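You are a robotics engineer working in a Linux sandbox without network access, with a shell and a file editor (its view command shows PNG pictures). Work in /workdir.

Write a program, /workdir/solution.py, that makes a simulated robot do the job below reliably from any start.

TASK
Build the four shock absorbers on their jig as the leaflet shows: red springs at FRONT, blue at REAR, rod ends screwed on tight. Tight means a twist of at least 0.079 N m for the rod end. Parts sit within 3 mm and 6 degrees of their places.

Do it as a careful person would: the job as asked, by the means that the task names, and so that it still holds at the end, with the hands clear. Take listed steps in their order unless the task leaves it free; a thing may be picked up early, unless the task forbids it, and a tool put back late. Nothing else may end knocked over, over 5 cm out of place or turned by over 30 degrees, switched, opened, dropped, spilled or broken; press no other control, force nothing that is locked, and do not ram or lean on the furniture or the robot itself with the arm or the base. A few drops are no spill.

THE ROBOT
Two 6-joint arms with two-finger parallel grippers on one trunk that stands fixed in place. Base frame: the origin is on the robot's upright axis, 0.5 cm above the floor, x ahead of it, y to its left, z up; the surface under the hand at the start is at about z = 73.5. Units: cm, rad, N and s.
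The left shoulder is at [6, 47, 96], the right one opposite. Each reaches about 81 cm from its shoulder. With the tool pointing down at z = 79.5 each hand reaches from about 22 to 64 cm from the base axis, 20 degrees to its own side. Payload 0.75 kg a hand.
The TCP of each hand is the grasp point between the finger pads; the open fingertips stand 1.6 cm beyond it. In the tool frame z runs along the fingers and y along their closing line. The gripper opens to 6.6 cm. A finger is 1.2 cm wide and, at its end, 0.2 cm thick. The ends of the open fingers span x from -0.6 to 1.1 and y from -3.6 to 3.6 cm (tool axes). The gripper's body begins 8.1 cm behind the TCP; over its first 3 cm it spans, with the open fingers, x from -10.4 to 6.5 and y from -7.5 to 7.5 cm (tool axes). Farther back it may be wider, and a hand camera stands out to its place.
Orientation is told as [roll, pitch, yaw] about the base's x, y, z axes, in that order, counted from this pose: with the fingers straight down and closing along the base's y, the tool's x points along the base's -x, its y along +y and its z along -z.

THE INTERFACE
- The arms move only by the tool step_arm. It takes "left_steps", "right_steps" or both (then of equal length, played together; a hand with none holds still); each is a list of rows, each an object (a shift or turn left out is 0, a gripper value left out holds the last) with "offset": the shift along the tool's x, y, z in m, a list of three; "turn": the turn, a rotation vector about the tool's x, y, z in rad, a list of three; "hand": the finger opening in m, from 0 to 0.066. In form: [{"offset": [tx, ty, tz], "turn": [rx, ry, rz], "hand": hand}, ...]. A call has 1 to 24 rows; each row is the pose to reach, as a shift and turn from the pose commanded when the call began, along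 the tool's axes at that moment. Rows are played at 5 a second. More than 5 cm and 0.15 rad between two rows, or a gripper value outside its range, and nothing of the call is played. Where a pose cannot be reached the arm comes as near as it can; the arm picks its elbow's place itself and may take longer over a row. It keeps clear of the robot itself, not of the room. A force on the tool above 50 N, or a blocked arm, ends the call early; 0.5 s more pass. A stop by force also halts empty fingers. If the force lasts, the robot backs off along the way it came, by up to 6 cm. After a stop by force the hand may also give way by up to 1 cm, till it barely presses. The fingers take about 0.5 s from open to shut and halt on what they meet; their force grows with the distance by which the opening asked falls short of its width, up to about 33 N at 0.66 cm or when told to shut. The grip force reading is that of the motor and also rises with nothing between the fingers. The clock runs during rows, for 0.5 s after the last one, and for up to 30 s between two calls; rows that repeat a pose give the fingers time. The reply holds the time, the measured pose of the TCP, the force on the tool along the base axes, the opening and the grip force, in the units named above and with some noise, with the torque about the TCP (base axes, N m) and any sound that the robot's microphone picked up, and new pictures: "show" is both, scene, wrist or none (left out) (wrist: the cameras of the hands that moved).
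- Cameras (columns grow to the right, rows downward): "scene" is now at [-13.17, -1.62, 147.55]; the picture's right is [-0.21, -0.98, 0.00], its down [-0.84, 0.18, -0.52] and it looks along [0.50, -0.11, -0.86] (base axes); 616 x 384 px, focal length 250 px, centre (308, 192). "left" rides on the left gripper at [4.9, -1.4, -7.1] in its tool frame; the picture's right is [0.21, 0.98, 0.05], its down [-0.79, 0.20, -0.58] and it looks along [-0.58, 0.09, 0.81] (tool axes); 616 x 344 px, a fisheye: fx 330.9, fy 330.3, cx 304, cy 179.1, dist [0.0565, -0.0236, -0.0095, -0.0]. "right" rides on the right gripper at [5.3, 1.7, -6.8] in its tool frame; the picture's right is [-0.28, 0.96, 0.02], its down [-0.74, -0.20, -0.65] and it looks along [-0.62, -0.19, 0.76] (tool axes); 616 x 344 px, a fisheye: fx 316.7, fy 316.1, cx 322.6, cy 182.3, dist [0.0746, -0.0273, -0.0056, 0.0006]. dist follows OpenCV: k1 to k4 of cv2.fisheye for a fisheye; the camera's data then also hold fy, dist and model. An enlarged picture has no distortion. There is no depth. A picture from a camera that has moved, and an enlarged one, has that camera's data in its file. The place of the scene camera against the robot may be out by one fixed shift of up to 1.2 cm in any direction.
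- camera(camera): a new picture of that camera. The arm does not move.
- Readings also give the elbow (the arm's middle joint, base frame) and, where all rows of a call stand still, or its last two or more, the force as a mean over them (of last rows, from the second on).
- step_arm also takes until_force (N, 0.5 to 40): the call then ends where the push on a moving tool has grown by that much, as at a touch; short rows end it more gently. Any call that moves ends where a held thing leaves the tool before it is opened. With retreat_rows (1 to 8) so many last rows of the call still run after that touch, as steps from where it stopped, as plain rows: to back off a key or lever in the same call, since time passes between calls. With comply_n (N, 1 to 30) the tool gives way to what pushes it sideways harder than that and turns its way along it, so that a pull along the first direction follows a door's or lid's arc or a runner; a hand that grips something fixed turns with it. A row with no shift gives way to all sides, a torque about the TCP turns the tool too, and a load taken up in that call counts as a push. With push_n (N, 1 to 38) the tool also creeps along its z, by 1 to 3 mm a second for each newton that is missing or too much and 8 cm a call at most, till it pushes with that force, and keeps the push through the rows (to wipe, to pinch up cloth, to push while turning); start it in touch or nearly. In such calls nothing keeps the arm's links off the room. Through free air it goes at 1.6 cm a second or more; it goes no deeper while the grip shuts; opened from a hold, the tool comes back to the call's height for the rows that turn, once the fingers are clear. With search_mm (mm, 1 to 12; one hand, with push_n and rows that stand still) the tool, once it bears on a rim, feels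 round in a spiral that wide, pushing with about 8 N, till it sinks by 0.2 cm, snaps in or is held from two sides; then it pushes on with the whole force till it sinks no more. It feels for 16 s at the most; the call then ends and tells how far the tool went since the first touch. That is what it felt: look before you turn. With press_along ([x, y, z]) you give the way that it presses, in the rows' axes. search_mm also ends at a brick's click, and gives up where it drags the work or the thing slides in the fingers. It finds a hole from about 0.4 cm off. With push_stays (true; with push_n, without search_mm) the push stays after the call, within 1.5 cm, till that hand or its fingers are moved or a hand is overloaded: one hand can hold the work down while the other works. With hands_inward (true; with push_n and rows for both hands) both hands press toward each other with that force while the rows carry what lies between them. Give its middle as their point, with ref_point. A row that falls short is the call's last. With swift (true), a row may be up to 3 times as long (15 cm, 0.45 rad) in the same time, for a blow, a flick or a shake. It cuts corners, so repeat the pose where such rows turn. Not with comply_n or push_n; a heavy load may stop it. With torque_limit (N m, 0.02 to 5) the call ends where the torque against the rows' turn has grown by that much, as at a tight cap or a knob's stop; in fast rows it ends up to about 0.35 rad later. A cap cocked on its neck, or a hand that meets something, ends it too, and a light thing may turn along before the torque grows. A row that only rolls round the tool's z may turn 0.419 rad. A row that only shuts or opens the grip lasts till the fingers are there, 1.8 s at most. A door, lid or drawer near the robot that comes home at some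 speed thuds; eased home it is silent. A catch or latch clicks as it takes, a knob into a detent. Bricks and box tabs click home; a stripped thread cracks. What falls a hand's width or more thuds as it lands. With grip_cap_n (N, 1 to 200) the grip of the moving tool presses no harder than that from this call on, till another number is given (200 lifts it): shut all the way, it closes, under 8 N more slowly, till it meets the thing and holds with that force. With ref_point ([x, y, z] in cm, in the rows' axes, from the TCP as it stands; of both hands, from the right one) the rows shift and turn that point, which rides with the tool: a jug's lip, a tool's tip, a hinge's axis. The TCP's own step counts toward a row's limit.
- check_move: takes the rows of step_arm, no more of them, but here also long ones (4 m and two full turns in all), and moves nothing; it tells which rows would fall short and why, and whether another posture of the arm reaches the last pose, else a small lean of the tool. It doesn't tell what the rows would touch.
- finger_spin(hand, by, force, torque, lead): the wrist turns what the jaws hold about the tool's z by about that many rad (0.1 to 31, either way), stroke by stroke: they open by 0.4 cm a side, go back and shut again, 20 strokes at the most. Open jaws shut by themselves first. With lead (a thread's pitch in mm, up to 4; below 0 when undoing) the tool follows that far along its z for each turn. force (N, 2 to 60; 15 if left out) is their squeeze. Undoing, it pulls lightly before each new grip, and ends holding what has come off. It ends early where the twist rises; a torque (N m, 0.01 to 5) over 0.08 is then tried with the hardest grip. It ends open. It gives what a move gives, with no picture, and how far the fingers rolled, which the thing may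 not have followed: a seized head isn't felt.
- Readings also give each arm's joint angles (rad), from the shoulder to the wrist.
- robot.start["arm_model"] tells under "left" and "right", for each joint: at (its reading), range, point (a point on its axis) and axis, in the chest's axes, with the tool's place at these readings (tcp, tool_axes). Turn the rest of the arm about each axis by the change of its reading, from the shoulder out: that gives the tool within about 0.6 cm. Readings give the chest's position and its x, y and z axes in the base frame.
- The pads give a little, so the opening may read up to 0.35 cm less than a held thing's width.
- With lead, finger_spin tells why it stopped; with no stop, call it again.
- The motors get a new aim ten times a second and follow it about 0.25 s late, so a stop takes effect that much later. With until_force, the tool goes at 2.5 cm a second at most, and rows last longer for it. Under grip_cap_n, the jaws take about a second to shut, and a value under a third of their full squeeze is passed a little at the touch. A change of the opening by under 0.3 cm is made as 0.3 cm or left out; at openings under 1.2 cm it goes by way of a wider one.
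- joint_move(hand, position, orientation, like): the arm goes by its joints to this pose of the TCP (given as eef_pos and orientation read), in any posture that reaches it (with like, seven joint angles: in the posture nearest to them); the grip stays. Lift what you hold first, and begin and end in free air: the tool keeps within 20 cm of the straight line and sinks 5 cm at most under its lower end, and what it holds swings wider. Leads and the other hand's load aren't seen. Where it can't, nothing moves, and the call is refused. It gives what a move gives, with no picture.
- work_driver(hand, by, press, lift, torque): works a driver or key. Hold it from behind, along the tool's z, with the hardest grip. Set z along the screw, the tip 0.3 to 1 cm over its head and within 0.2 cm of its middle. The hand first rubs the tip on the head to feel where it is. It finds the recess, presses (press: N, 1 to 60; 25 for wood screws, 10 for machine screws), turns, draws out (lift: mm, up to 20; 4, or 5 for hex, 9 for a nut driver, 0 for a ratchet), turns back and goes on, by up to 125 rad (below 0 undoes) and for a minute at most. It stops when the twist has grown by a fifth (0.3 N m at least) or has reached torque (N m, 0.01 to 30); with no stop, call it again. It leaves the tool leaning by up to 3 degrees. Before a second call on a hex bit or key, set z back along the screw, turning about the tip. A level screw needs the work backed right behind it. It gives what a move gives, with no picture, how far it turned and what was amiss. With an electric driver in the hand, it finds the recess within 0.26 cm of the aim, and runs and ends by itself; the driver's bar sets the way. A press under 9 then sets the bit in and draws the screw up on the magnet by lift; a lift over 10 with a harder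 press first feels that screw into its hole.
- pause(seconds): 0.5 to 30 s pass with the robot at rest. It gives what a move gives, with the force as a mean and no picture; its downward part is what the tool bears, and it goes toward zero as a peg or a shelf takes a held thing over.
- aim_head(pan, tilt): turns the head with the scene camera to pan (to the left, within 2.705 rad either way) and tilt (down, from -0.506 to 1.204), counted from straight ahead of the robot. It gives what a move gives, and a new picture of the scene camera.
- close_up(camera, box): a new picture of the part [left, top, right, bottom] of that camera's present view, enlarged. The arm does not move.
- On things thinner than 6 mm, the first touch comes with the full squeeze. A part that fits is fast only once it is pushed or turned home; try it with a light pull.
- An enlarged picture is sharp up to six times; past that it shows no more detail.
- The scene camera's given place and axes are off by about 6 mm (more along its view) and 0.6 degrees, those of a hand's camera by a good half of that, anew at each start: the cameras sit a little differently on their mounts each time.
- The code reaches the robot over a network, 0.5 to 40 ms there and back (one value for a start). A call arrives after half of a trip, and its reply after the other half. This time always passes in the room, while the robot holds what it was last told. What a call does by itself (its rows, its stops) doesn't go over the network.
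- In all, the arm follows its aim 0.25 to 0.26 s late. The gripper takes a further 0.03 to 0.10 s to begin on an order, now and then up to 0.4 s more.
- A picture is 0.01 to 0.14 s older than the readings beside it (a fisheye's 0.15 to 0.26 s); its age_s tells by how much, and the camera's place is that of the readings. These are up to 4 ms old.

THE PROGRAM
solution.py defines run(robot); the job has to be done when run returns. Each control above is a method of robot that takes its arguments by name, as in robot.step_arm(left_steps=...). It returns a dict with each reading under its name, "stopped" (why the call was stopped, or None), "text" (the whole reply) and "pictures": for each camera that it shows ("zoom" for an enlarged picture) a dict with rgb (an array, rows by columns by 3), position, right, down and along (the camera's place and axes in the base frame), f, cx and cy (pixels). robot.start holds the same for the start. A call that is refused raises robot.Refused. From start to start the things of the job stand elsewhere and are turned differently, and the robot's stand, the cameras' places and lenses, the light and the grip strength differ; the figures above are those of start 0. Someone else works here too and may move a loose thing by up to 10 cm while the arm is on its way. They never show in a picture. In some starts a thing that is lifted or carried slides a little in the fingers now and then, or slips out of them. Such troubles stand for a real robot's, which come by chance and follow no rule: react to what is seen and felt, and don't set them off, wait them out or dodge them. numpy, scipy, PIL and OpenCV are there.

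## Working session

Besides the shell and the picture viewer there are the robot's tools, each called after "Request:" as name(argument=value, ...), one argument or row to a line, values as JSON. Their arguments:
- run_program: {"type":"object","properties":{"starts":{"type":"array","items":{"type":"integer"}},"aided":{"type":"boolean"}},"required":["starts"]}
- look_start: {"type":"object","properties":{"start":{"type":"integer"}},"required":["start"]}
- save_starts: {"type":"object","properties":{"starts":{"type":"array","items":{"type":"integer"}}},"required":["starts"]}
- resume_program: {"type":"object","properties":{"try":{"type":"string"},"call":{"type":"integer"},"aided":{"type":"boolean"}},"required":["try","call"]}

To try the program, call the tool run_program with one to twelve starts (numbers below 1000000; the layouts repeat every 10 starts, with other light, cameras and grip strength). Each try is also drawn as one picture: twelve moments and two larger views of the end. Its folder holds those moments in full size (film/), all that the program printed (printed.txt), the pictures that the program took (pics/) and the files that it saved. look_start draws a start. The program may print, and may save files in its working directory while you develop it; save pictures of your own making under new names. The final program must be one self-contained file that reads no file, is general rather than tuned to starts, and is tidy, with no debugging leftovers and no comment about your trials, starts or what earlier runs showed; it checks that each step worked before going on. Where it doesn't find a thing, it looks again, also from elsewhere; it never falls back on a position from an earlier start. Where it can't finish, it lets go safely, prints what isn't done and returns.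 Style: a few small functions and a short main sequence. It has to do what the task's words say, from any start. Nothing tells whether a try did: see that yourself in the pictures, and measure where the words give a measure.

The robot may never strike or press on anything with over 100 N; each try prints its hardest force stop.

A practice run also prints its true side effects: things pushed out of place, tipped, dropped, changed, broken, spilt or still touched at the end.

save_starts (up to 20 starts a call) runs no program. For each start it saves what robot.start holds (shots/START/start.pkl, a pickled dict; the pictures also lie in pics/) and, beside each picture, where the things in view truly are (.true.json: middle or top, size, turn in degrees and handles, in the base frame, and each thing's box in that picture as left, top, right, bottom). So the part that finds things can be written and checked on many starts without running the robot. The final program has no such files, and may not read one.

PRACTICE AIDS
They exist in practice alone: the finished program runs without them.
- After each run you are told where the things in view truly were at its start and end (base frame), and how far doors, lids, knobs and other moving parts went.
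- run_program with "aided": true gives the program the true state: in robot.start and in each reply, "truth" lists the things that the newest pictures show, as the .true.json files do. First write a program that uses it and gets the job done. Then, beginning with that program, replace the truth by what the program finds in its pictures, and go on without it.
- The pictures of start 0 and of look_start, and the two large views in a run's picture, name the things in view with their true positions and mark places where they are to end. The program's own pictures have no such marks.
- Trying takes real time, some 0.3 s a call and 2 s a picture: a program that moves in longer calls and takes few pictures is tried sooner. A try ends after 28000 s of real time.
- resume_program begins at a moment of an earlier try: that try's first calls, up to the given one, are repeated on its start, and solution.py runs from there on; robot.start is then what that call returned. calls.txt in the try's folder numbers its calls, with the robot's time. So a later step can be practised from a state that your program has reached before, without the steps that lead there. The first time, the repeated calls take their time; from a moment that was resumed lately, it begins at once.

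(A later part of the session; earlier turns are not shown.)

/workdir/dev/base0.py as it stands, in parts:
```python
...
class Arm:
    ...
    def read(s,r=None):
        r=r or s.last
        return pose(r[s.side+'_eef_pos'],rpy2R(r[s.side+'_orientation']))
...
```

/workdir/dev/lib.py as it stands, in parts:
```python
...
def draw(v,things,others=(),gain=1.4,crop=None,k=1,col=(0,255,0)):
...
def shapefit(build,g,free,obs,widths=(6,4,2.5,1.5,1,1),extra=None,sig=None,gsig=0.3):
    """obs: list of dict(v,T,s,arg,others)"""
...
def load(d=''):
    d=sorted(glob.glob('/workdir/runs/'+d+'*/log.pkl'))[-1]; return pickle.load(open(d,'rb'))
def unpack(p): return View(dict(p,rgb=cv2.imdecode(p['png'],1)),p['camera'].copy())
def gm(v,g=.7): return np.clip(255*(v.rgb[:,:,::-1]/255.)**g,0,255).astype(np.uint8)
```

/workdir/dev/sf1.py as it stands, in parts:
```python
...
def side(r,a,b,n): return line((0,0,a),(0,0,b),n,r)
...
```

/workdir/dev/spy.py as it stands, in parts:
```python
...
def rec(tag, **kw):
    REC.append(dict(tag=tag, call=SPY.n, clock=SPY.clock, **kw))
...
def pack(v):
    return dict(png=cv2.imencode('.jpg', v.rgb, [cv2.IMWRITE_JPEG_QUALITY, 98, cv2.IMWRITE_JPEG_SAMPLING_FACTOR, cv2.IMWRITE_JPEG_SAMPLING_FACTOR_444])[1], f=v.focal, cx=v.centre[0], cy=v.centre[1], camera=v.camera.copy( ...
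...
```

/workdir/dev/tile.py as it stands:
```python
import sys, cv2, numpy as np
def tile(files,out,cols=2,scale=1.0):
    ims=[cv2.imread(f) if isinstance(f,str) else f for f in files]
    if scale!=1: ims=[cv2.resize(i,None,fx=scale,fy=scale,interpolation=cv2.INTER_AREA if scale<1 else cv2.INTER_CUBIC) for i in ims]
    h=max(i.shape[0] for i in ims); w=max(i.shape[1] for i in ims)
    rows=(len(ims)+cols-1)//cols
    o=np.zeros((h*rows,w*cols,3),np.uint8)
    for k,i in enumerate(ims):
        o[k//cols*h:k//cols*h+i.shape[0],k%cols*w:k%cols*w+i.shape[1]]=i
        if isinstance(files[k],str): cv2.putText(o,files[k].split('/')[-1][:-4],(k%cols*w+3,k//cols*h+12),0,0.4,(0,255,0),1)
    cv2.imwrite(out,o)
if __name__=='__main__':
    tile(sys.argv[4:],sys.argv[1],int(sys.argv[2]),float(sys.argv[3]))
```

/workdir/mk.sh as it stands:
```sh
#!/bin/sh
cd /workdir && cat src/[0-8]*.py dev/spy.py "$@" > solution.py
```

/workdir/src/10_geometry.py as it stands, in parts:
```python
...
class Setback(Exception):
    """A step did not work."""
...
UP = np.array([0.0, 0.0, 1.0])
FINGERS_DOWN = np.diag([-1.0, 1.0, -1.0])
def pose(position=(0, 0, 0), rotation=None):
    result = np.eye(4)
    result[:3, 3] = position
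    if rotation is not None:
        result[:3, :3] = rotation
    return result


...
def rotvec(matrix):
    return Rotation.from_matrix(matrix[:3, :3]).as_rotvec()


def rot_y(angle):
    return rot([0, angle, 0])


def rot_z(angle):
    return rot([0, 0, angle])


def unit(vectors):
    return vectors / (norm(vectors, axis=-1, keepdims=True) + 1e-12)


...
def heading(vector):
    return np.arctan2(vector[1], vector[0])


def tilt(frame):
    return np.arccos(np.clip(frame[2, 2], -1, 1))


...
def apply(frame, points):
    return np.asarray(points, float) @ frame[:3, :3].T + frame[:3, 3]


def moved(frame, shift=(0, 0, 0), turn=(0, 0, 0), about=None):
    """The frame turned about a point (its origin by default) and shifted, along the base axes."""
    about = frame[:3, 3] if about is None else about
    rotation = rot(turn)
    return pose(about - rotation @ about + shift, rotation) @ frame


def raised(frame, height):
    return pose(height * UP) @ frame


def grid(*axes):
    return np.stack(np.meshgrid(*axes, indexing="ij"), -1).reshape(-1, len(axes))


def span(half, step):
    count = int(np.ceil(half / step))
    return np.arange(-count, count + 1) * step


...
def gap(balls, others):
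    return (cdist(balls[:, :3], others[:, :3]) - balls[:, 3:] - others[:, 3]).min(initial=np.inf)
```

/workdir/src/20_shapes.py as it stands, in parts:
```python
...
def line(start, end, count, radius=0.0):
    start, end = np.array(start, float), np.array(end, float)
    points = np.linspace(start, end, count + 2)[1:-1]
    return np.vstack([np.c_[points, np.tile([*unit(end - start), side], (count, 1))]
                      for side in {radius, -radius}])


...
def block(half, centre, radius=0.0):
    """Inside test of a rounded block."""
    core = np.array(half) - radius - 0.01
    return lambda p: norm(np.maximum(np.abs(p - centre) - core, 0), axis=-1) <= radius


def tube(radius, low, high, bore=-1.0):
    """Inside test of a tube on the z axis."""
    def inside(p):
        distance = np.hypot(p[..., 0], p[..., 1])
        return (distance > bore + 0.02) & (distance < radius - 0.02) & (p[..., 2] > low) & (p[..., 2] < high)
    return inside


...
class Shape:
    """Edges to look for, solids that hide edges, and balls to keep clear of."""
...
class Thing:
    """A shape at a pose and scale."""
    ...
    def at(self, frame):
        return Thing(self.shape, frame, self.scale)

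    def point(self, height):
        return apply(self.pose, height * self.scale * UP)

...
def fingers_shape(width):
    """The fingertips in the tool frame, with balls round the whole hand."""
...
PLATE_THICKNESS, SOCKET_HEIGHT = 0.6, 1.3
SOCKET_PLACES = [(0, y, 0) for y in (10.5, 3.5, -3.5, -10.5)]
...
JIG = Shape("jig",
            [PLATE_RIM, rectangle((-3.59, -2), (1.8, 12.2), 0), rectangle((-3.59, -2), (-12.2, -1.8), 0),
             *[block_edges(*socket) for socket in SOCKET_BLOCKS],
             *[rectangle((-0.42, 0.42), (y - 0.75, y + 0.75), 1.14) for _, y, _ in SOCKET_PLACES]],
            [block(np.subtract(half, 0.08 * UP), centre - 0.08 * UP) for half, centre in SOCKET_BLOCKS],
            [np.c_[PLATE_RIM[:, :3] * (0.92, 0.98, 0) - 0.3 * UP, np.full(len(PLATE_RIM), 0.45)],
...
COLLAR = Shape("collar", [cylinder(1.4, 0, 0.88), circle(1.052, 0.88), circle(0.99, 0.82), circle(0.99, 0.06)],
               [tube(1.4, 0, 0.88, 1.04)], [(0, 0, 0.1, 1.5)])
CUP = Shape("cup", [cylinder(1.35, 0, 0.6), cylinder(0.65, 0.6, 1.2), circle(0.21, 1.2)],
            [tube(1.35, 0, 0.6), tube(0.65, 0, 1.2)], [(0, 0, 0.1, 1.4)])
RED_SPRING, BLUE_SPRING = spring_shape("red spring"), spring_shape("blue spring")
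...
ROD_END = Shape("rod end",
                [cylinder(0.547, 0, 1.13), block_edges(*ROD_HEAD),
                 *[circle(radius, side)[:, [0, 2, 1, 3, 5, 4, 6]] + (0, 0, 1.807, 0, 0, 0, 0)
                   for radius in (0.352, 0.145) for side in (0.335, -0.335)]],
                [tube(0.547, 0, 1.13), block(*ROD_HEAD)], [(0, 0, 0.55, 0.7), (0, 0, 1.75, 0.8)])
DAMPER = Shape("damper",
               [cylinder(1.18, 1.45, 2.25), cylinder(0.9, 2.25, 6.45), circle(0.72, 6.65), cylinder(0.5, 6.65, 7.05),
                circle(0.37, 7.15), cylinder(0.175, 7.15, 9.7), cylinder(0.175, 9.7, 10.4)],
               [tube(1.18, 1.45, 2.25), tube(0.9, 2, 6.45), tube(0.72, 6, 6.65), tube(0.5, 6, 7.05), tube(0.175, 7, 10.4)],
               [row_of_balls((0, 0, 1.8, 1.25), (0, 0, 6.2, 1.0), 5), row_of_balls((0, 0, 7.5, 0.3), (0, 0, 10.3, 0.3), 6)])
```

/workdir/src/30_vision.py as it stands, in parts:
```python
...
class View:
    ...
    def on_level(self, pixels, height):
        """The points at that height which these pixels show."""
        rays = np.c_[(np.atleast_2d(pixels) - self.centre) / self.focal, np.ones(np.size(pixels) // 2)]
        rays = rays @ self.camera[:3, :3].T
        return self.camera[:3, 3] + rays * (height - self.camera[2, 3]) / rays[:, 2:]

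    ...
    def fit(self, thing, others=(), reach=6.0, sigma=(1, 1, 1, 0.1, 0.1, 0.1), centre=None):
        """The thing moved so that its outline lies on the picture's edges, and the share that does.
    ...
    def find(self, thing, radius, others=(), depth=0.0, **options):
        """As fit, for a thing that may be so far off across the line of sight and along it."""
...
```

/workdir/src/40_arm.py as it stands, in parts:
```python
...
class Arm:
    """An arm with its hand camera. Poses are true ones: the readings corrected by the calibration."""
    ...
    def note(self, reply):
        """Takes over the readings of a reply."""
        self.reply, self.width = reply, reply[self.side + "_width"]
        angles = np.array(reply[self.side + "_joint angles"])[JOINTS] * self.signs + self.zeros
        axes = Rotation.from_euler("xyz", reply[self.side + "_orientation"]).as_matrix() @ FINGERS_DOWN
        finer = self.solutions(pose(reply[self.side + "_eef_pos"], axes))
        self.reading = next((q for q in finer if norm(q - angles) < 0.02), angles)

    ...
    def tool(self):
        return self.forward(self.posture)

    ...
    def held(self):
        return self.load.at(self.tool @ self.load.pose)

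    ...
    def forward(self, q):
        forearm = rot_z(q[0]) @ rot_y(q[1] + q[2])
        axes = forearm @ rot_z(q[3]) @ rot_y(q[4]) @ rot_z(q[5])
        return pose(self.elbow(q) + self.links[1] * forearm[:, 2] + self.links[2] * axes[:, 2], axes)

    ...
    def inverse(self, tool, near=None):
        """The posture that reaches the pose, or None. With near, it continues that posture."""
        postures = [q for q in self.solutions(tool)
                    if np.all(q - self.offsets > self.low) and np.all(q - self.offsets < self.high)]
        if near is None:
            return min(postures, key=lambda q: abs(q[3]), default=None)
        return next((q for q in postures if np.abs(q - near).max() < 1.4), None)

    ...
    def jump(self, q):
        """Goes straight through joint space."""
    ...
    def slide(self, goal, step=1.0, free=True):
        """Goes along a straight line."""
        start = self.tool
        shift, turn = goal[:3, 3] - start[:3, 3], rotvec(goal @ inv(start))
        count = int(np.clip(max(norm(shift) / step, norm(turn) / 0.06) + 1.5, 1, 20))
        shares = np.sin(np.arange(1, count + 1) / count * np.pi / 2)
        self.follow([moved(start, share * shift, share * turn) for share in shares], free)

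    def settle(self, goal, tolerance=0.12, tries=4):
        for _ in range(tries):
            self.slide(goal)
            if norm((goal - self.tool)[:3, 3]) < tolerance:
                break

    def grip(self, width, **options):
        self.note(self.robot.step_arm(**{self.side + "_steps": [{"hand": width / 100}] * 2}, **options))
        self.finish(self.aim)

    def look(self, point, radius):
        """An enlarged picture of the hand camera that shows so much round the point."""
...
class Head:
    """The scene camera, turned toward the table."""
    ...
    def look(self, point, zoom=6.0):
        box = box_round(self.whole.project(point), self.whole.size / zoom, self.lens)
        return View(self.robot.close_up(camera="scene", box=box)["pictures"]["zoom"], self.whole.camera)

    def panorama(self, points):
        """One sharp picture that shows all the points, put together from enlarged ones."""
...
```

View /workdir/dev/a.png

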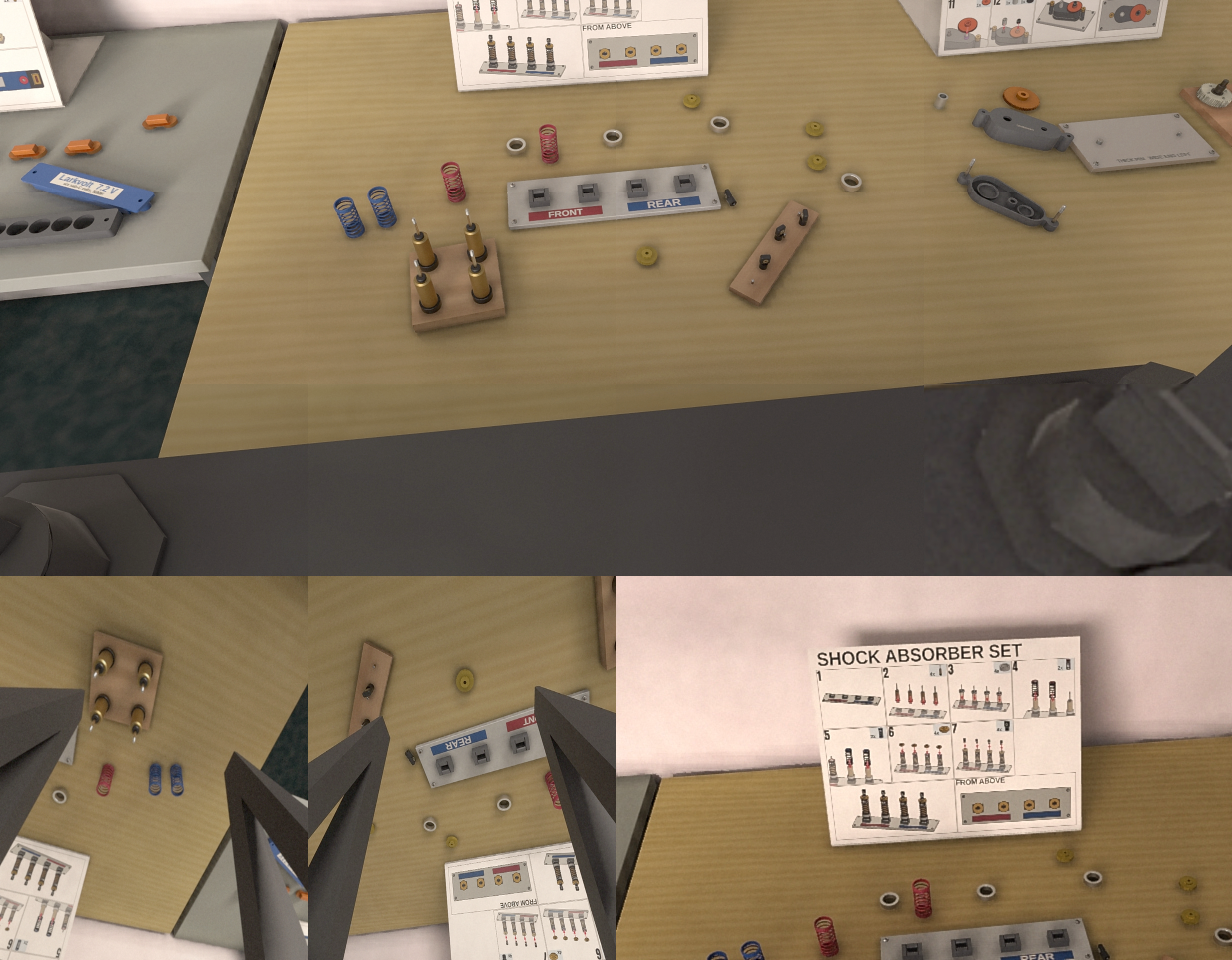

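```bash
cd /workdir && cat > src/50_calibration.py <<'E'
# ---------------------------------------------------------------- calibration

ROUGH_TABLE = 74.0
WORK_AREA = grid(np.arange(24, 78, 3), np.arange(-68, 50, 3), [ROUGH_TABLE, ROUGH_TABLE + 6])
SIGHT_ANGLE = 0.4


def leaning(azimuth, lean):
    """Tool axes with the camera on the side of the azimuth and the hand leaning over to that side."""
    return rot_z(azimuth + np.pi) @ rot_y(-lean) @ FINGERS_DOWN


def viewpoint(arm, point, azimuth, elevation, distance):
    """The tool pose from which the hand camera sees the point past the fingertips."""
    axes = leaning(azimuth, np.pi / 2 - elevation - SIGHT_ANGLE)
    return pose(point + distance * rot_z(azimuth) @ rot_y(-elevation)[:, 0] - axes @ arm.mount[:3, 3], axes)


def parked(arm):
    return arm.inverse(pose(arm.shoulder + (17, 20 * arm.outward, 8), leaning(np.pi + 0.85 * arm.outward, 0)))


def calibrate_mount(arm):
    """Shifts the hand camera to where it sees its own fingers."""
    view = arm.look(arm.fingers.point(0.5), 6)
    fingers, share = view.find(arm.fingers, 0.9, depth=0.7, sigma=(1, 1, 1, 0.002, 0.002, 0.002))
    return share, inv(fingers.pose) @ view.camera


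def coloured(view):
    """Masks of what is red and what is blue."""
    red, green, blue = np.moveaxis(cv2.GaussianBlur(view.rgb, (0, 0), 1).astype(np.float32) + 3, 2, 0)
    return (red > 1.8 * green) & (green < 1.5 * blue), blue > 1.4 * red


def blobs(mask, closing):
    """Middles and areas of the patches of a mask."""
    mask = cv2.morphologyEx(mask.astype(np.uint8), cv2.MORPH_CLOSE, np.ones((closing, closing)))
    _, _, stats, middles = cv2.connectedComponentsWithStats(mask)
    return middles[1:], stats[1:, cv2.CC_STAT_AREA]


def find_jig(view):
    """The jig, from the pair of a red and a blue label that its outline fits best."""
    labels, found = [], []
    for mask in coloured(view):
        middles, areas = blobs(mask, 9)
        labels.append(view.on_level(middles[(areas > 900) & (areas < 7000)], ROUGH_TABLE + PLATE_THICKNESS))
    for front, rear in itertools.product(*labels):
        scale, axes = norm(front - rear) / 14, rot_z(heading(front - rear) - np.pi / 2)
        if 0.82 < scale < 1.25:
            jig = Thing(JIG, pose((front + rear) / 2 + 2.8 * scale * axes[:, 0], axes), scale)
            found.append(view.fit(jig, sigma=(2, 2, 2, 0.004, 0.004, 0.1)))
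    jig, share = max(found, key=lambda fit: fit[1], default=(None, 0))
    if share < 0.5:
        raise Setback("the jig is not in view")
    return jig


def sight_jig(arm, jig):
    """Postures of the arm, each with the pose of its camera against the jig."""
    mounts, sightings = [calibrate_mount(arm)], []
    for turn, elevation, distance in ((0.1, 0.75, 42), (0.9, 0.7, 44), (0.4, 1.05, 33), (-0.4, 0.8, 40),
                                      (1.5, 0.95, 35), (0.6, 0.9, 36), (1.1, 1.15, 31), (-0.15, 0.9, 37),
                                      (1.4, 0.7, 44), (0.45, 0.7, 46), (1.0, 0.9, 38), (0.2, 0.9, 40)):
        posture = arm.inverse(viewpoint(arm, jig.middle, np.pi - turn * arm.outward, elevation, distance))
        if posture is None or len(sightings) == 6:
            continue
        arm.jump(posture)
        arm.rest()
        if len(mounts) < 3:
            mounts.append(calibrate_mount(arm))
            arm.mount = max(mounts, key=lambda fit: fit[0])[1]
        view = arm.look(jig.middle, 20)
        rolls = np.outer(span(0.1, 0.05), unit(jig.middle - view.camera[:3, 3]))
        seen, share = max((view.find(jig.at(moved(jig.pose, turn=roll)), 8, [arm.fingers], 3, sigma=[5] * 6)
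                           for roll in rolls), key=lambda fit: fit[1])
        seen, share = view.fit(seen, [arm.fingers], sigma=[5] * 6)
        rec("cal", side=arm.side, q=arm.reading, share=share, view=pack(view), seen=seen.pose, mounts=mounts)  # dev
        if share > 0.55:
            sightings.append((arm.reading, inv(seen.pose) @ view.camera))
    arm.jump(parked(arm))
    if len(sightings) < 3:
        raise Setback(f"the {arm.side} camera does not find the jig")
    return sightings


def calibrate(arms, head, rough):
    """Finds the joints' offsets and the cameras' true poses, and returns the true jig."""
    sightings = [sight_jig(arm, rough) for arm in arms]

    def jig_of(x):
        return Thing(JIG, pose(rough.pose[:3, 3] + x[:3], rot_z(heading(rough.pose[:, 0]) + x[3])),
                     rough.scale * (1 + x[4]))

    def mount_of(arm, values):
        return moved(arm.mount, turn=values[6:], about=UP)

    def misses(x):
        result = [x[5:] / np.tile([0.1] * 6 + [0.006] * 3, 2)]
        for arm, seen, values in zip(arms, sightings, x[5:].reshape(2, 9)):
            for reading, camera in seen:
                camera = jig_of(x).pose @ pose(camera[:3, 3] * (1 + x[4]), camera[:3, :3])
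                miss = inv(arm.forward(reading + values[:6])) @ camera @ inv(mount_of(arm, values))
                result += [(apply(miss, 10 * UP) - 10 * UP) / 0.1, rotvec(miss) / 0.004]
        return np.concatenate(result)

    solution = least_squares(misses, least_squares(misses, np.zeros(23)).x, loss="cauchy", f_scale=1.5).x
    for arm, values in zip(arms, solution[5:].reshape(2, 9)):
        arm.offsets, arm.mount = values[:6], mount_of(arm, values)
    jig, camera = jig_of(solution), inv(rough.pose) @ head.whole.camera
    head.whole.camera[:] = jig.pose @ pose(camera[:3, 3] * jig.scale / rough.scale, camera[:3, :3])
    print("jig", jig.pose[:3, 3], round(jig.scale, 3), [len(s) for s in sightings], np.abs(misses(solution)).mean().round(2))  # dev
    return jig


E
python - <<'E'
s=open('/workdir/src/40_arm.py').read()
s=s.replace('''    def grip(self''','''    def rest(self):
        self.note(self.robot.pause(seconds=0.5))

    def grip(self''')
open('/workdir/src/40_arm.py','w').write(s)
E
cat > src/60_bench.py <<'E'
# ---------------------------------------------------------------- the bench and free paths

class Bench:
    """The robot and all that is known of the table before it."""

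    def __init__(self, robot):
        self.arms = [Arm(robot, side) for side in ("left", "right")]
        for arm in self.arms:
            arm.jump(parked(arm))
        self.head = Head(robot)
        self.overview = self.head.panorama(WORK_AREA)
        self.jig = calibrate(self.arms, self.head, find_jig(self.overview))
        self.scale = self.jig.scale
        self.table = self.jig.point(-PLATE_THICKNESS)[2]
        self.loose, self.fixtures, self.stacks = [], [], [[] for _ in SOCKET_PLACES]

    def other(self, arm):
        return self.arms[arm is self.arms[0]]

    def things(self, but=()):
        everything = [self.jig, *self.fixtures, *self.loose, *itertools.chain(*self.stacks)]
        return [thing for thing in everything if thing not in but]

    def room(self, arm, width, things, load=None, beside=None):
        """A function that tells how much room the arm has in a posture, beside the other arm if given."""
        obstacles = [thing.balls for thing in things]
        if beside is not None:
            obstacles.append(beside.balls(beside.posture, beside.fingers.shape.balls))
        obstacles, hand = np.vstack(obstacles), fingers_shape(width).balls
        if load is not None:
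            hand = np.vstack([hand, load.balls])

        def clearance(q, tips_down=False):
            balls = arm.balls(q, hand)
            heights = balls[:, 2] - balls[:, 3] - self.table
            return min(gap(balls, obstacles), heights[balls[:, 3] > 0.7 * tips_down].min())
        return clearance

    def travel(self, arm, goal):
        """Takes the arm to a posture, lifting it as far as the way needs."""
        clearance = self.room(arm, arm.width, self.things(), arm.load, self.other(arm))
        ends = np.array([arm.tool[:3, 3], arm.forward(goal)[:3, 3]])

        def lifted(q, angle):
            return np.clip(q + angle * np.array([0, -1, 0, 0, np.cos(q[3]), 0]), arm.low + arm.offsets, arm.high + arm.offsets)

        def margin(route):
            samples = [q for a, b in zip(route, route[1:]) for q in np.linspace(a, b, int(25 * norm(b - a)) + 3)[1:]]
            return min(clearance(q) - min(3, 0.3 * norm(ends - arm.forward(q)[:3, 3], axis=1).min()) for q in samples)

        routes = []
        for first, second in sorted(itertools.product((0, 0.12, 0.25, 0.45), repeat=2), key=sum):
            route = [lifted(q, angle) for q, angle in ((arm.posture, first), (goal, second)) if angle] + [goal]
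            routes.append((margin([arm.posture, *route]), route))
            if routes[-1][0] > 0.3:
                break
        best, route = max(routes, key=lambda entry: entry[0])
        if best < -1:
            raise Setback(f"the {arm.side} arm finds no free way")
        for posture in route:
            arm.jump(posture)

    def watch(self, arm, point, azimuth, elevation=0.3, distance=28):
        """Brings the hand camera as near to that view of the point as it can get."""
        clearance = self.room(arm, arm.width, self.things(), beside=self.other(arm))
        changes = grid(span(3.1, 0.2), np.arange(0, 0.7, 0.15), np.arange(0, 41, 8))
        for change in changes[np.argsort(norm(changes * (1, 2, 0.025), axis=1))]:
            posture = arm.inverse(viewpoint(arm, point, *(change + (azimuth, elevation, distance))))
            if posture is not None and clearance(posture) > 4:
                self.travel(arm, posture)
                return arm.rest()
        raise Setback(f"the {arm.side} camera gets no view")


E
cat > dev/exp.py <<'E'
NAMES={'damper':DAMPER,'preload collar':COLLAR,'red coil spring':RED_SPRING,'blue coil spring':BLUE_SPRING,'yellow spring cup':CUP,'rod end':ROD_END}
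def from_truth(b,robot):
    for t in robot.start['truth']:
        if t['name'] in NAMES and not t['tilt']:
            b.loose.append(Thing(NAMES[t['name']],pose((*t['centre'][:2],t['foot_top_z'][0]),rot_z(np.radians(t['yaw']))),b.scale))
    z=min(t.pose[2,3] for t in b.loose); print('table',round(b.table,2),z)
    for t in b.loose: t.pose[2,3]+=b.table-z
def grasp(part,h,az,lean,bite):
    R=leaning(az,lean); return pose(part.point(h)-R@(0.35-0.3*R[2,0],0,1.6-bite),R)
def back(T,d): return T@pose((0,0,-d))
def shot(tag,cam,point,r,**kw):
    v=cam.look(point,r); rec(tag,view=pack(v),point=point,side=getattr(cam,'side','scene'),**kw); return v
E
cat > dev/m1.py <<'E'
def main(robot):
    b=Bench(robot); from_truth(b,robot); L,R=b.arms
    print([np.degrees(a.offsets) for a in b.arms],robot.clock)
    d=min((t for t in b.loose if t.shape is DAMPER),key=lambda t:norm(t.middle-L.shoulder)); az=heading(L.shoulder-d.middle)
    b.watch(R,d.point(2),-2.4,0.3,20); shot('stand',R,d.point(4),7)
    L.grip(3.6); G=grasp(d,4.5,az,.45,.8); b.travel(L,L.inverse(back(G,8))); L.settle(back(G,3.5))
    v=shot('pre',L,d.point(5),6); d2,q=v.find(d,1,[L.fingers],sigma=(1,1,1,.02,.02,.001)); print('found',d2.middle-d.middle,q)
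    G=grasp(d2,4.5,az,.45,.8); L.settle(G); print('miss',(L.tool-G)[:3,3]); L.grip(0); print(L.width,L.reply['left_grip_force'])
    b.loose.remove(d); L.load=d2.at(inv(L.tool)@d2.pose)
    L.slide(raised(L.tool,3)); shot('held',L,L.held.point(3),6,T=L.held.pose); shot('lift',R,d.point(4),7); shot('lift',b.head,d.point(4),6)
    L.slide(raised(L.tool,10),2)
    P=np.array([34,2,b.table+17])
    b.watch(R,P,-1.9,0.0,20)
    for a in (1.3,1.8,2.3,2.8):
        T=pose(P,leaning(a,.45)); b.travel(L,L.inverse(T)); L.rest(); shot('show',R,L.held.middle,6.5,T=L.held.pose,s=b.scale,tool=L.tool,w=L.width); shot('own',L,L.held.middle,6.5,T=L.held.pose,s=b.scale,tool=L.tool,w=L.width)
    robot.camera(camera='scene'); print([t for t in robot.truth if t['name']=='damper' and t['centre'][2]>83],L.held.middle,np.degrees(heading(L.held.pose[:,0])))
E
./mk.sh dev/exp.py dev/m1.py
```

```text
(no output)
```

Request:
run_program(
  starts=[3],
  aided=true,
)

```text
start 3: the program ran to its end; ended at 87 s after 97 calls; force stops 0; side effects: sk damper0 is still touched; picture: runs/015_start3/film.png
truly, at the start (base frame, cm): damper middle [35.1, 21.8, 79.7], turned 126.0 degrees; preload collar middle [36.0, -1.6, 74.5], turned -165.0 degrees; red coil spring middle [63.6, 25.4, 76.8], turned -84.0 degrees; yellow spring cup middle [42.9, -22.1, 74.6], turned 166.0 degrees; damper middle [41.1, 22.1, 79.7], turned -24.0 degrees; preload collar middle [59.7, -14.4, 74.5], turned -46.0 degrees; red coil spring middle [53.3, 10.3, 76.8], turned -111.0 degrees; yellow spring cup middle [43.5, -46.3, 74.6], turned -37.0 degrees; damper middle [35.5, 15.8, 79.7], turned 122.0 degrees; preload collar middle [31.1, -10.7, 74.5], turned -107.0 degrees; blue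 coil spring middle [61.9, 5.0, 76.8], turned 48.0 degrees; yellow spring cup middle [63.7, -23.1, 74.6], turned 131.0 degrees; damper middle [41.5, 16.1, 79.7], turned 158.0 degrees; preload collar middle [65.4, -11.2, 74.5], turned 126.0 degrees; blue coil spring middle [53.3, 19.6, 76.8], turned -92.0 degrees; yellow spring cup middle [40.4, -9.1, 74.6], turned -82.0 degrees
truly, at the end (base frame, cm): damper middle [34.6, 1.8, 90.1], turned 147.0 degrees; preload collar middle [36.0, -1.6, 74.5], turned -165.0 degrees; red coil spring middle [63.6, 25.4, 76.8], turned -84.0 degrees; damper middle [41.1, 22.1, 79.7], turned -23.0 degrees; preload collar middle [59.7, -14.4, 74.5], turned -46.0 degrees; red coil spring middle [53.3, 10.3, 76.8], turned -111.0 degrees; damper middle [35.5, 15.7, 79.7], turned 122.0 degrees; preload collar middle [31.1, -10.7, 74.5], turned -107.0 degrees; blue coil spring middle [61.9, 5.0, 76.8], turned 48.0 degrees; damper middle [41.5, 16.1, 79.7], turned 158.0 degrees; preload collar middle [65.4, -11.2, 74.5], turned 126.0 degrees; blue coil spring middle [53.3, 19.6, 76.8], turned -92.0 degrees; yellow spring cup middle [40.4, -9.1, 74.6], turned -82.0 degrees; rod end middle [54.1, -21.4, 74.6], turned 147.0 degrees; rod end middle [32.8, -21.9, 74.7], turned -133.0 degrees; bleeding block middle [38.3, 18.9, 75.0], turned -86.0 degrees
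jig [47.02 -2.33 75.12] 0.941 [6, 6] 1.42
table 74.55 74.1
[array([ 0.19, -0.43,  0.16,  0.02,  1.28, -2.28]), array([ 0.41, -0.21, -0.36, -0.48,  0.92,  0.47])] 56.8
found [-0.74  0.29  0.54] 0.36388182257195945
miss [ 0.07  0.03 -0.01]
1.73 33.0
[{'name': 'damper', 'centre': [34.6, 1.8, 90.1], 'size': [2.4, 2.4, 10.0], 'yaw': 147.0, 'tilt': 0, 'foot_top_z': [85.1, 95.1]}] [33.84  2.06 91.16] 147.39183154474387
real time 80
```

```bash
cd /workdir/dev && cat > t.py <<'E'
from lib import *
R,C=load()
print([(r['side'][0],round(r['share'],2)) for r in R if r['tag']=='cal'])
for i in (5,11): print([(round(m[0],2),m[1][:3,3]) for m in R[i]['mounts']])
P=[r for r in R if r['tag']!='cal']; print([r['tag'] for r in P])
tile([gm(unpack(r['view'])) for r in P[:12]],'a.png',4,.52)
E
python t.py | sed 's/np.float64//g'
```

```text
[('l', (0.8)), ('l', (0.83)), ('l', (0.63)), ('l', (0.86)), ('l', (0.7)), ('l', (0.84)), ('r', (0.88)), ('r', (0.92)), ('r', (0.79)), ('r', (0.95)), ('r', (0.9)), ('r', (0.84))]
[((0.67), array([ 4.619, -1.158, -6.991])), ((0.81), array([ 4.615, -1.162, -6.961])), ((0.81), array([ 4.623, -1.158, -6.95 ]))]
[((0.85), array([ 5.851,  0.856, -7.268])), ((0.8), array([ 5.852,  0.855, -7.266])), ((0.93), array([ 5.85 ,  0.85 , -7.271]))]
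['stand', 'pre', 'held', 'lift', 'lift', 'show', 'own', 'show', 'own', 'show', 'own', 'show', 'own']
```

View /workdir/dev/a.png

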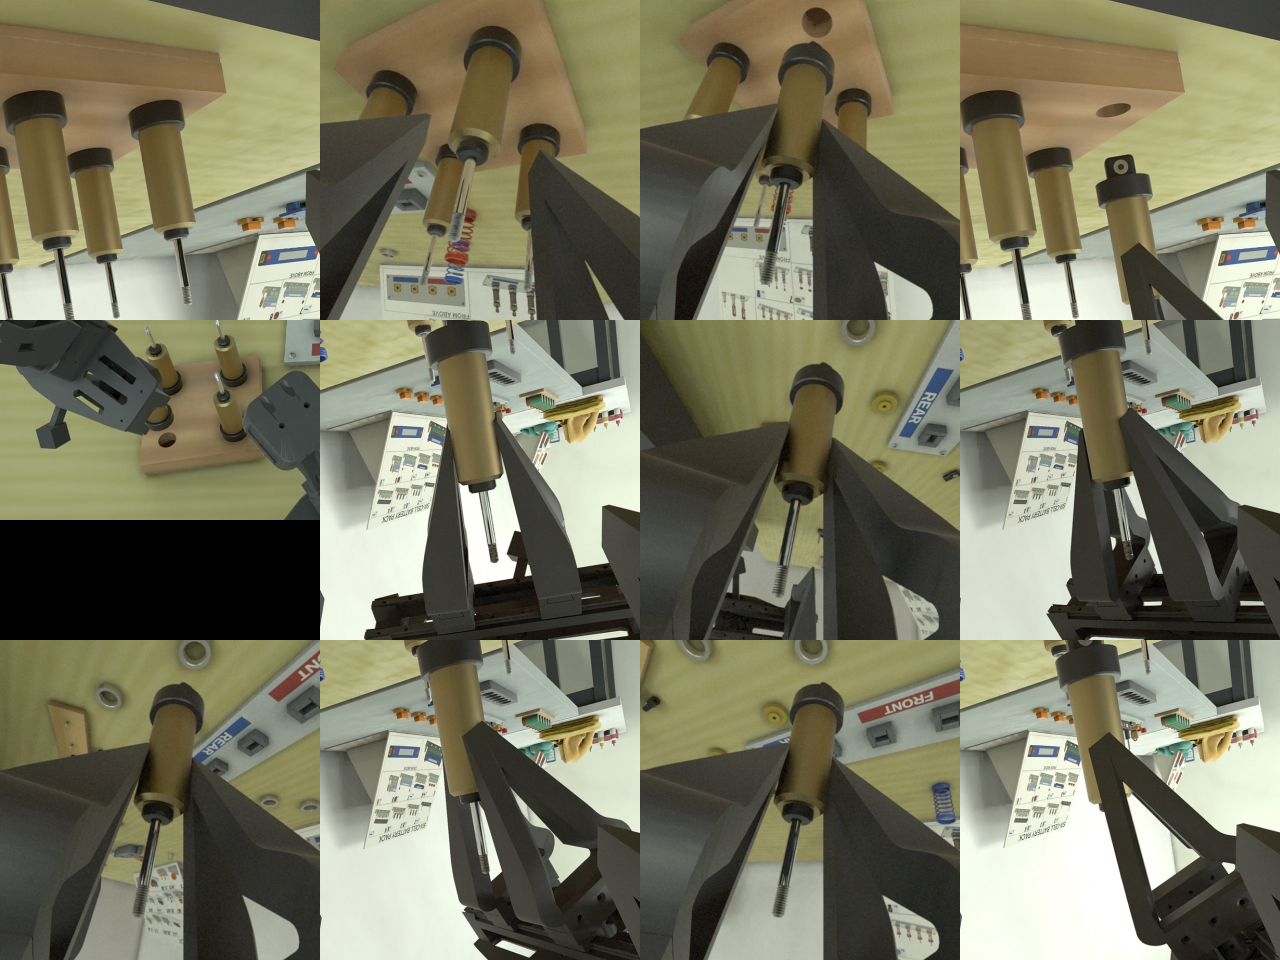

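```bash
cd /workdir/dev && cat > cal5.py <<'E'
from lib import *
class Rb: pass
def grav(A,q):
    T=A.forward(q); r=rot_z(q[0])[:,0]; e=np.sin(q[1]); f=np.sin(q[1]+q[2]); h=T[:3,2]@r
    F=rot_z(q[0])@rot_y(q[1]+q[2]); tq=np.cross(T[:3,2],-UP)
    return np.array([0,1.6*e+f+0.25*h,f+0.25*h,tq@F[:,2],tq@(F@rot_z(q[3]))[:,1],0])
def solve(arms,D,J,sc,sag=np.zeros(6),freesag=False,show=False):
    def f(x):
        Jw=moved(J,x[:3],[0,0,x[3]]); r=[]
        for a,q,C in D:
            A=arms[a]; y=x[5:14] if a=='left' else x[14:23]
            E=inv(A.forward(q+y[:6]+(sag+x[23:]*freesag)*grav(A,q)))@Jw@pose(C[:3,3]*(1+x[4]),C[:3,:3])@inv(moved(A.mount,turn=y[6:],about=UP))
            r.append(np.r_[(apply(E,10*UP)-10*UP)/.1,rotvec(E)/.004])
        return np.r_[np.ravel(r),x[5:23]/np.tile([.1]*6+[.006]*3,2),x[23:]/.02]
    x=least_squares(f,least_squares(f,np.zeros(29)).x,loss='cauchy',f_scale=1.5).x; e=f(x)[:6*len(D)].reshape(-1,6)
    if show: print(e.round(1))
    print('jig',J[:3,3]+x[:3],'scale',round(sc*(1+x[4]),4),'res',abs(e).mean().round(2),np.degrees(x[5:11]).round(1),np.degrees(x[14:20]).round(1),'sag',(x[24:28]*1e3).round(1))
    return x
if __name__=='__main__':
    R,C=load('015'); rb=Rb(); rb.start=pickle.load(open('../shots/3/start.pkl','rb')); arms={s:Arm(rb,s) for s in('left','right')}; D=[]
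    for r in R:
        if r['tag']=='cal':
            arms[r['side']].mount=max(r['mounts'],key=lambda m:m[0])[1]; D.append((r['side'],r['q'],inv(r['seen'])@r['view']['camera'])); print(r['q'],r['seen'][:3,3],np.degrees(rotvec(r['seen'])))
    J=pose((47,-2.3,75)); solve(arms,D,J,1,show=True); solve(arms,D,J,1,freesag=True)
E
python cal5.py
```

```text
[-1.34   0.554  1.145  0.409  1.321 -1.314] [46.344 -4.027 75.318] [-0.306 -0.078 -4.076]
[-0.787  0.01   1.855 -0.067  0.805  0.145] [46.712 -2.87  75.843] [ 0.206 -1.085 -3.301]
[-0.962  0.808  0.744  0.067  1.488 -0.565] [46.9   -3.383 75.482] [-1.293 -5.533 -3.86 ]
[-0.631  0.774  0.795 -0.168  1.43   0.877] [47.185 -2.649 75.258] [-0.406 -1.216 -3.56 ]
[-0.967  0.479  1.271  0.107  1.14  -0.398] [46.647 -3.333 75.523] [-0.459 -0.494 -3.889]
[-1.202  0.973  0.425  0.267  1.679 -1.314] [46.781 -3.831 75.267] [-0.532 -0.004 -3.878]
[ 1.304  0.437  1.313 -0.414  1.263  1.305] [46.521 -2.023 74.948] [ 0.543  0.49  -0.887]
[ 0.695 -0.043  1.898  0.128  0.824 -0.268] [46.97  -2.582 75.449] [ 0.345  0.195 -1.447]
[ 0.907  0.717  0.906 -0.063  1.415  0.509] [47.003 -2.161 75.235] [ 0.602 -4.391 -1.157]
[ 0.586  0.702  0.922  0.18   1.384 -0.936] [47.314 -2.47  75.205] [ 0.459 -0.12  -1.352]
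[ 0.909  0.412  1.369 -0.092  1.098  0.338] [46.893 -2.285 75.224] [ 0.586  0.34  -1.236]
[ 0.774  0.955  0.513  0.004  1.653 -0.321] [47.126 -2.264 75.182] [ 0.55   0.663 -1.164]
[[  0.1  -0.2  -0.1  -0.8   0.5   0.3]
 [  0.3  -0.    0.9   0.2  -1.1   0.6]
 [-11.8   2.2  -5.    5.3  21.9  -0.8]
 [ -0.1  -0.   -0.9   0.3   0.2  -0.5]
 [ -0.3  -0.6  -0.   -0.8  -0.1  -0.2]
 [  0.3  -0.2   0.5  -0.1  -0.4   0.5]
 [ -0.2   0.7   0.1   0.8   0.5  -0.4]
 [  0.4  -0.    0.7   0.1  -0.6  -0.2]
 [-10.1  -4.   -3.1  -8.5  18.9   0.9]
 [ -0.2  -0.3  -0.7  -0.9   0.1   0.2]
 [  0.1   0.4   0.2   0.1   0.1  -0.3]
 [  0.4   0.5   0.3   1.3  -0.6  -0.1]]
jig [47.016 -2.331 75.117] scale 1.0134 res 1.6 [ 0.2 -0.4  0.2  0.   1.3 -2.3] [ 0.4 -0.2 -0.4 -0.5  0.9  0.5] sag [0. 0. 0. 0.]
jig [47.08  -2.333 75.002] scale 1.0133 res 1.58 [ 0.2  0.1  0.2  0.   1.2 -2.2] [ 0.4  0.3 -0.3 -0.5  0.9  0.5] sag [-3.1 -0.8  0.5 -7.1]
```

```bash
cd /workdir/dev && cat > sf4.py <<'E'
from lib import *
R,C=load('015'); S=.941
def rect(xs,ys,z,n=(12,40)):
    c=np.array([(xs[i],ys[j],z) for i,j in ((0,0),(1,0),(1,1),(0,1),(0,0))]); return np.vstack([line(p,q,k) for p,q,k in zip(c,c[1:],n*2)])
def jig(g,_):
    x0,x1,Y,t,l0,l1,m0,m1,a,b,h=g
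    E=[rect((x0,x1),(-Y,Y),0),rect((x0,x1),(-Y,Y),-t),rect((l0,l1),(m0,m1),0,(4,20)),rect((l0,l1),(-m1,-m0),0,(4,20))]
    for y in (-10.5,-3.5,3.5,10.5): E+=[rect((-a,a),(y-b,y+b),z,(6,6)) for z in (0,h)]
    return Shape('j',E,[block((4.15,14.95,1),-UP)]+JIG.solids,[(0,0,0,0)])
obs=[dict(v=unpack(r['view']),T=r['seen'],s=S/1.0134) for i,r in enumerate(R) if r['tag']=='cal' and i not in(2,8)]
g=shapefit(jig,[-4.2,4.2,15,.6,-3.59,-2,1.8,12.2,1.15,1.45,1.3],range(11),obs,widths=(2,2,1.5,1,1),sig=[5,5,5,.3,.3,.3]); print(g,[round(o['q'],2) for o in obs])
def circ(r,h,n):
    a=np.linspace(0,2*np.pi,n,endpoint=False); c,s,z=np.cos(a),np.sin(a),0*a; return np.c_[r*c,r*s,z+h,-s,c,z,z]
def side(r,a,b,n): return line((0,0,a),(0,0,b),n,r)
def damper(g,_):
    Rc,z0,z1,Rb,z2,r3,z3,r4,z4,r5,z5,rr,z6,rt,H,z1b,Rc2=g
    return Shape('d',[circ(Rc,z0,40),circ(Rc,z1b,40),circ(Rc2,z1,40),side(Rc,z0,z1b,4),circ(Rb,z1,30),side(Rb,z1,z2,20),circ(Rb,z2,36),circ(r3,z3,30),circ(r4,z3,24),circ(r4,z4,24),side(r4,z3,z4,3),circ(r5,z5,20),side(rr,z5,z6,14),side(rt,z6,H,6),circ(rt,z6,8),circ(rt-.04,H,12)],
      [tube(Rc,z0,z1b),tube(Rc2,z0,z1),tube(Rb,z0,z2),tube(r3,z0,z3),tube(r4,z0,z4),tube(r5,z0,z5),tube(rr,z0,H-.05)],[(0,0,0,0)])
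g=[1.18,1.3,2.15,.9,6.7,.7,6.9,.5,7.3,.38,7.4,.175,9.8,.175,10.6,2.05,1.08]
P=[r for r in R if r['tag']!='cal']; obs=[]
for i,T in ((0,pose((35.1,21.8,75.2))),(0,pose((35.5,15.8,75.2))),(1,pose((35.1,21.8,75.2))),(2,None),(3,pose((35.5,15.8,75.2))),(5,None),(6,None),(7,None),(8,None),(10,None)):
    v=unpack(P[i]['view']); t=Thing(damper(g,0),T if T is not None else P[i]['T'],S); t,q=v.find(t,1,depth=1.5,sigma=(1,1,1,.1,.1,.1)); o=[Thing(fingers_shape(P[i]['w']),P[i]['tool'],1)] if 'tool' in P[i] else []
    obs.append(dict(v=v,T=t.pose,s=S,others=o))
g=shapefit(damper,g,[0,2,4,5,6,7,8,9,10,11,12,13,14,15,16],obs,widths=(6,6,4,4,3,2,1.5,1,1)); print(g,[(round(o['q'],2),round(np.degrees(tilt(o['T'])),1)) for o in obs]); print(np.array([o['T'][:3,3] for o in obs]))
tile([draw(o['v'],[Thing(damper(g,None),o['T'],S)],o['others'],gain=1.5,crop=500) for o in (obs[1],obs[2],obs[5])],'a.png',3)
im=gm(unpack(P[3]['view']))[280:420,250:390]; cv2.imwrite('b.png',cv2.resize(im,None,fx=4,fy=4,interpolation=cv2.INTER_CUBIC))
E
python sf4.py | sed 's/np.float64//g'
```

```text
[-4.25   4.152 14.978  0.576 -3.585 -1.992  1.81  12.195  1.145  1.447  1.295] [(0.89), (0.87), (0.89), (0.78), (0.92), (0.96), (0.95), (0.92), (0.95), (0.83)]
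[ 1.178  1.3    2.149  0.9    6.458  0.751  6.642  0.539  7.043  0.333  7.098  0.16   9.463  0.159 10.237  2.146  1.09 ] [((0.57), (5.1)), ((0.65), (0.3)), ((0.58), (1.2)), ((0.64), (0.5)), ((0.59), (4.2)), ((0.51), (10.4)), ((0.6), (0.5)), ((0.52), (10.8)), ((0.65), (0.6)), ((0.62), (0.3))]
[[33.081 20.476 75.717]
 [33.519 14.982 75.779]
 [34.181 22.28  75.953]
 [34.354 22.    78.77 ]
 [33.377 14.795 75.972]
 [33.153 -0.317 85.817]
 [34.015  2.315 86.098]
 [33.289 -0.221 85.696]
 [33.815  2.359 86.106]
 [33.696  2.267 85.859]]
```

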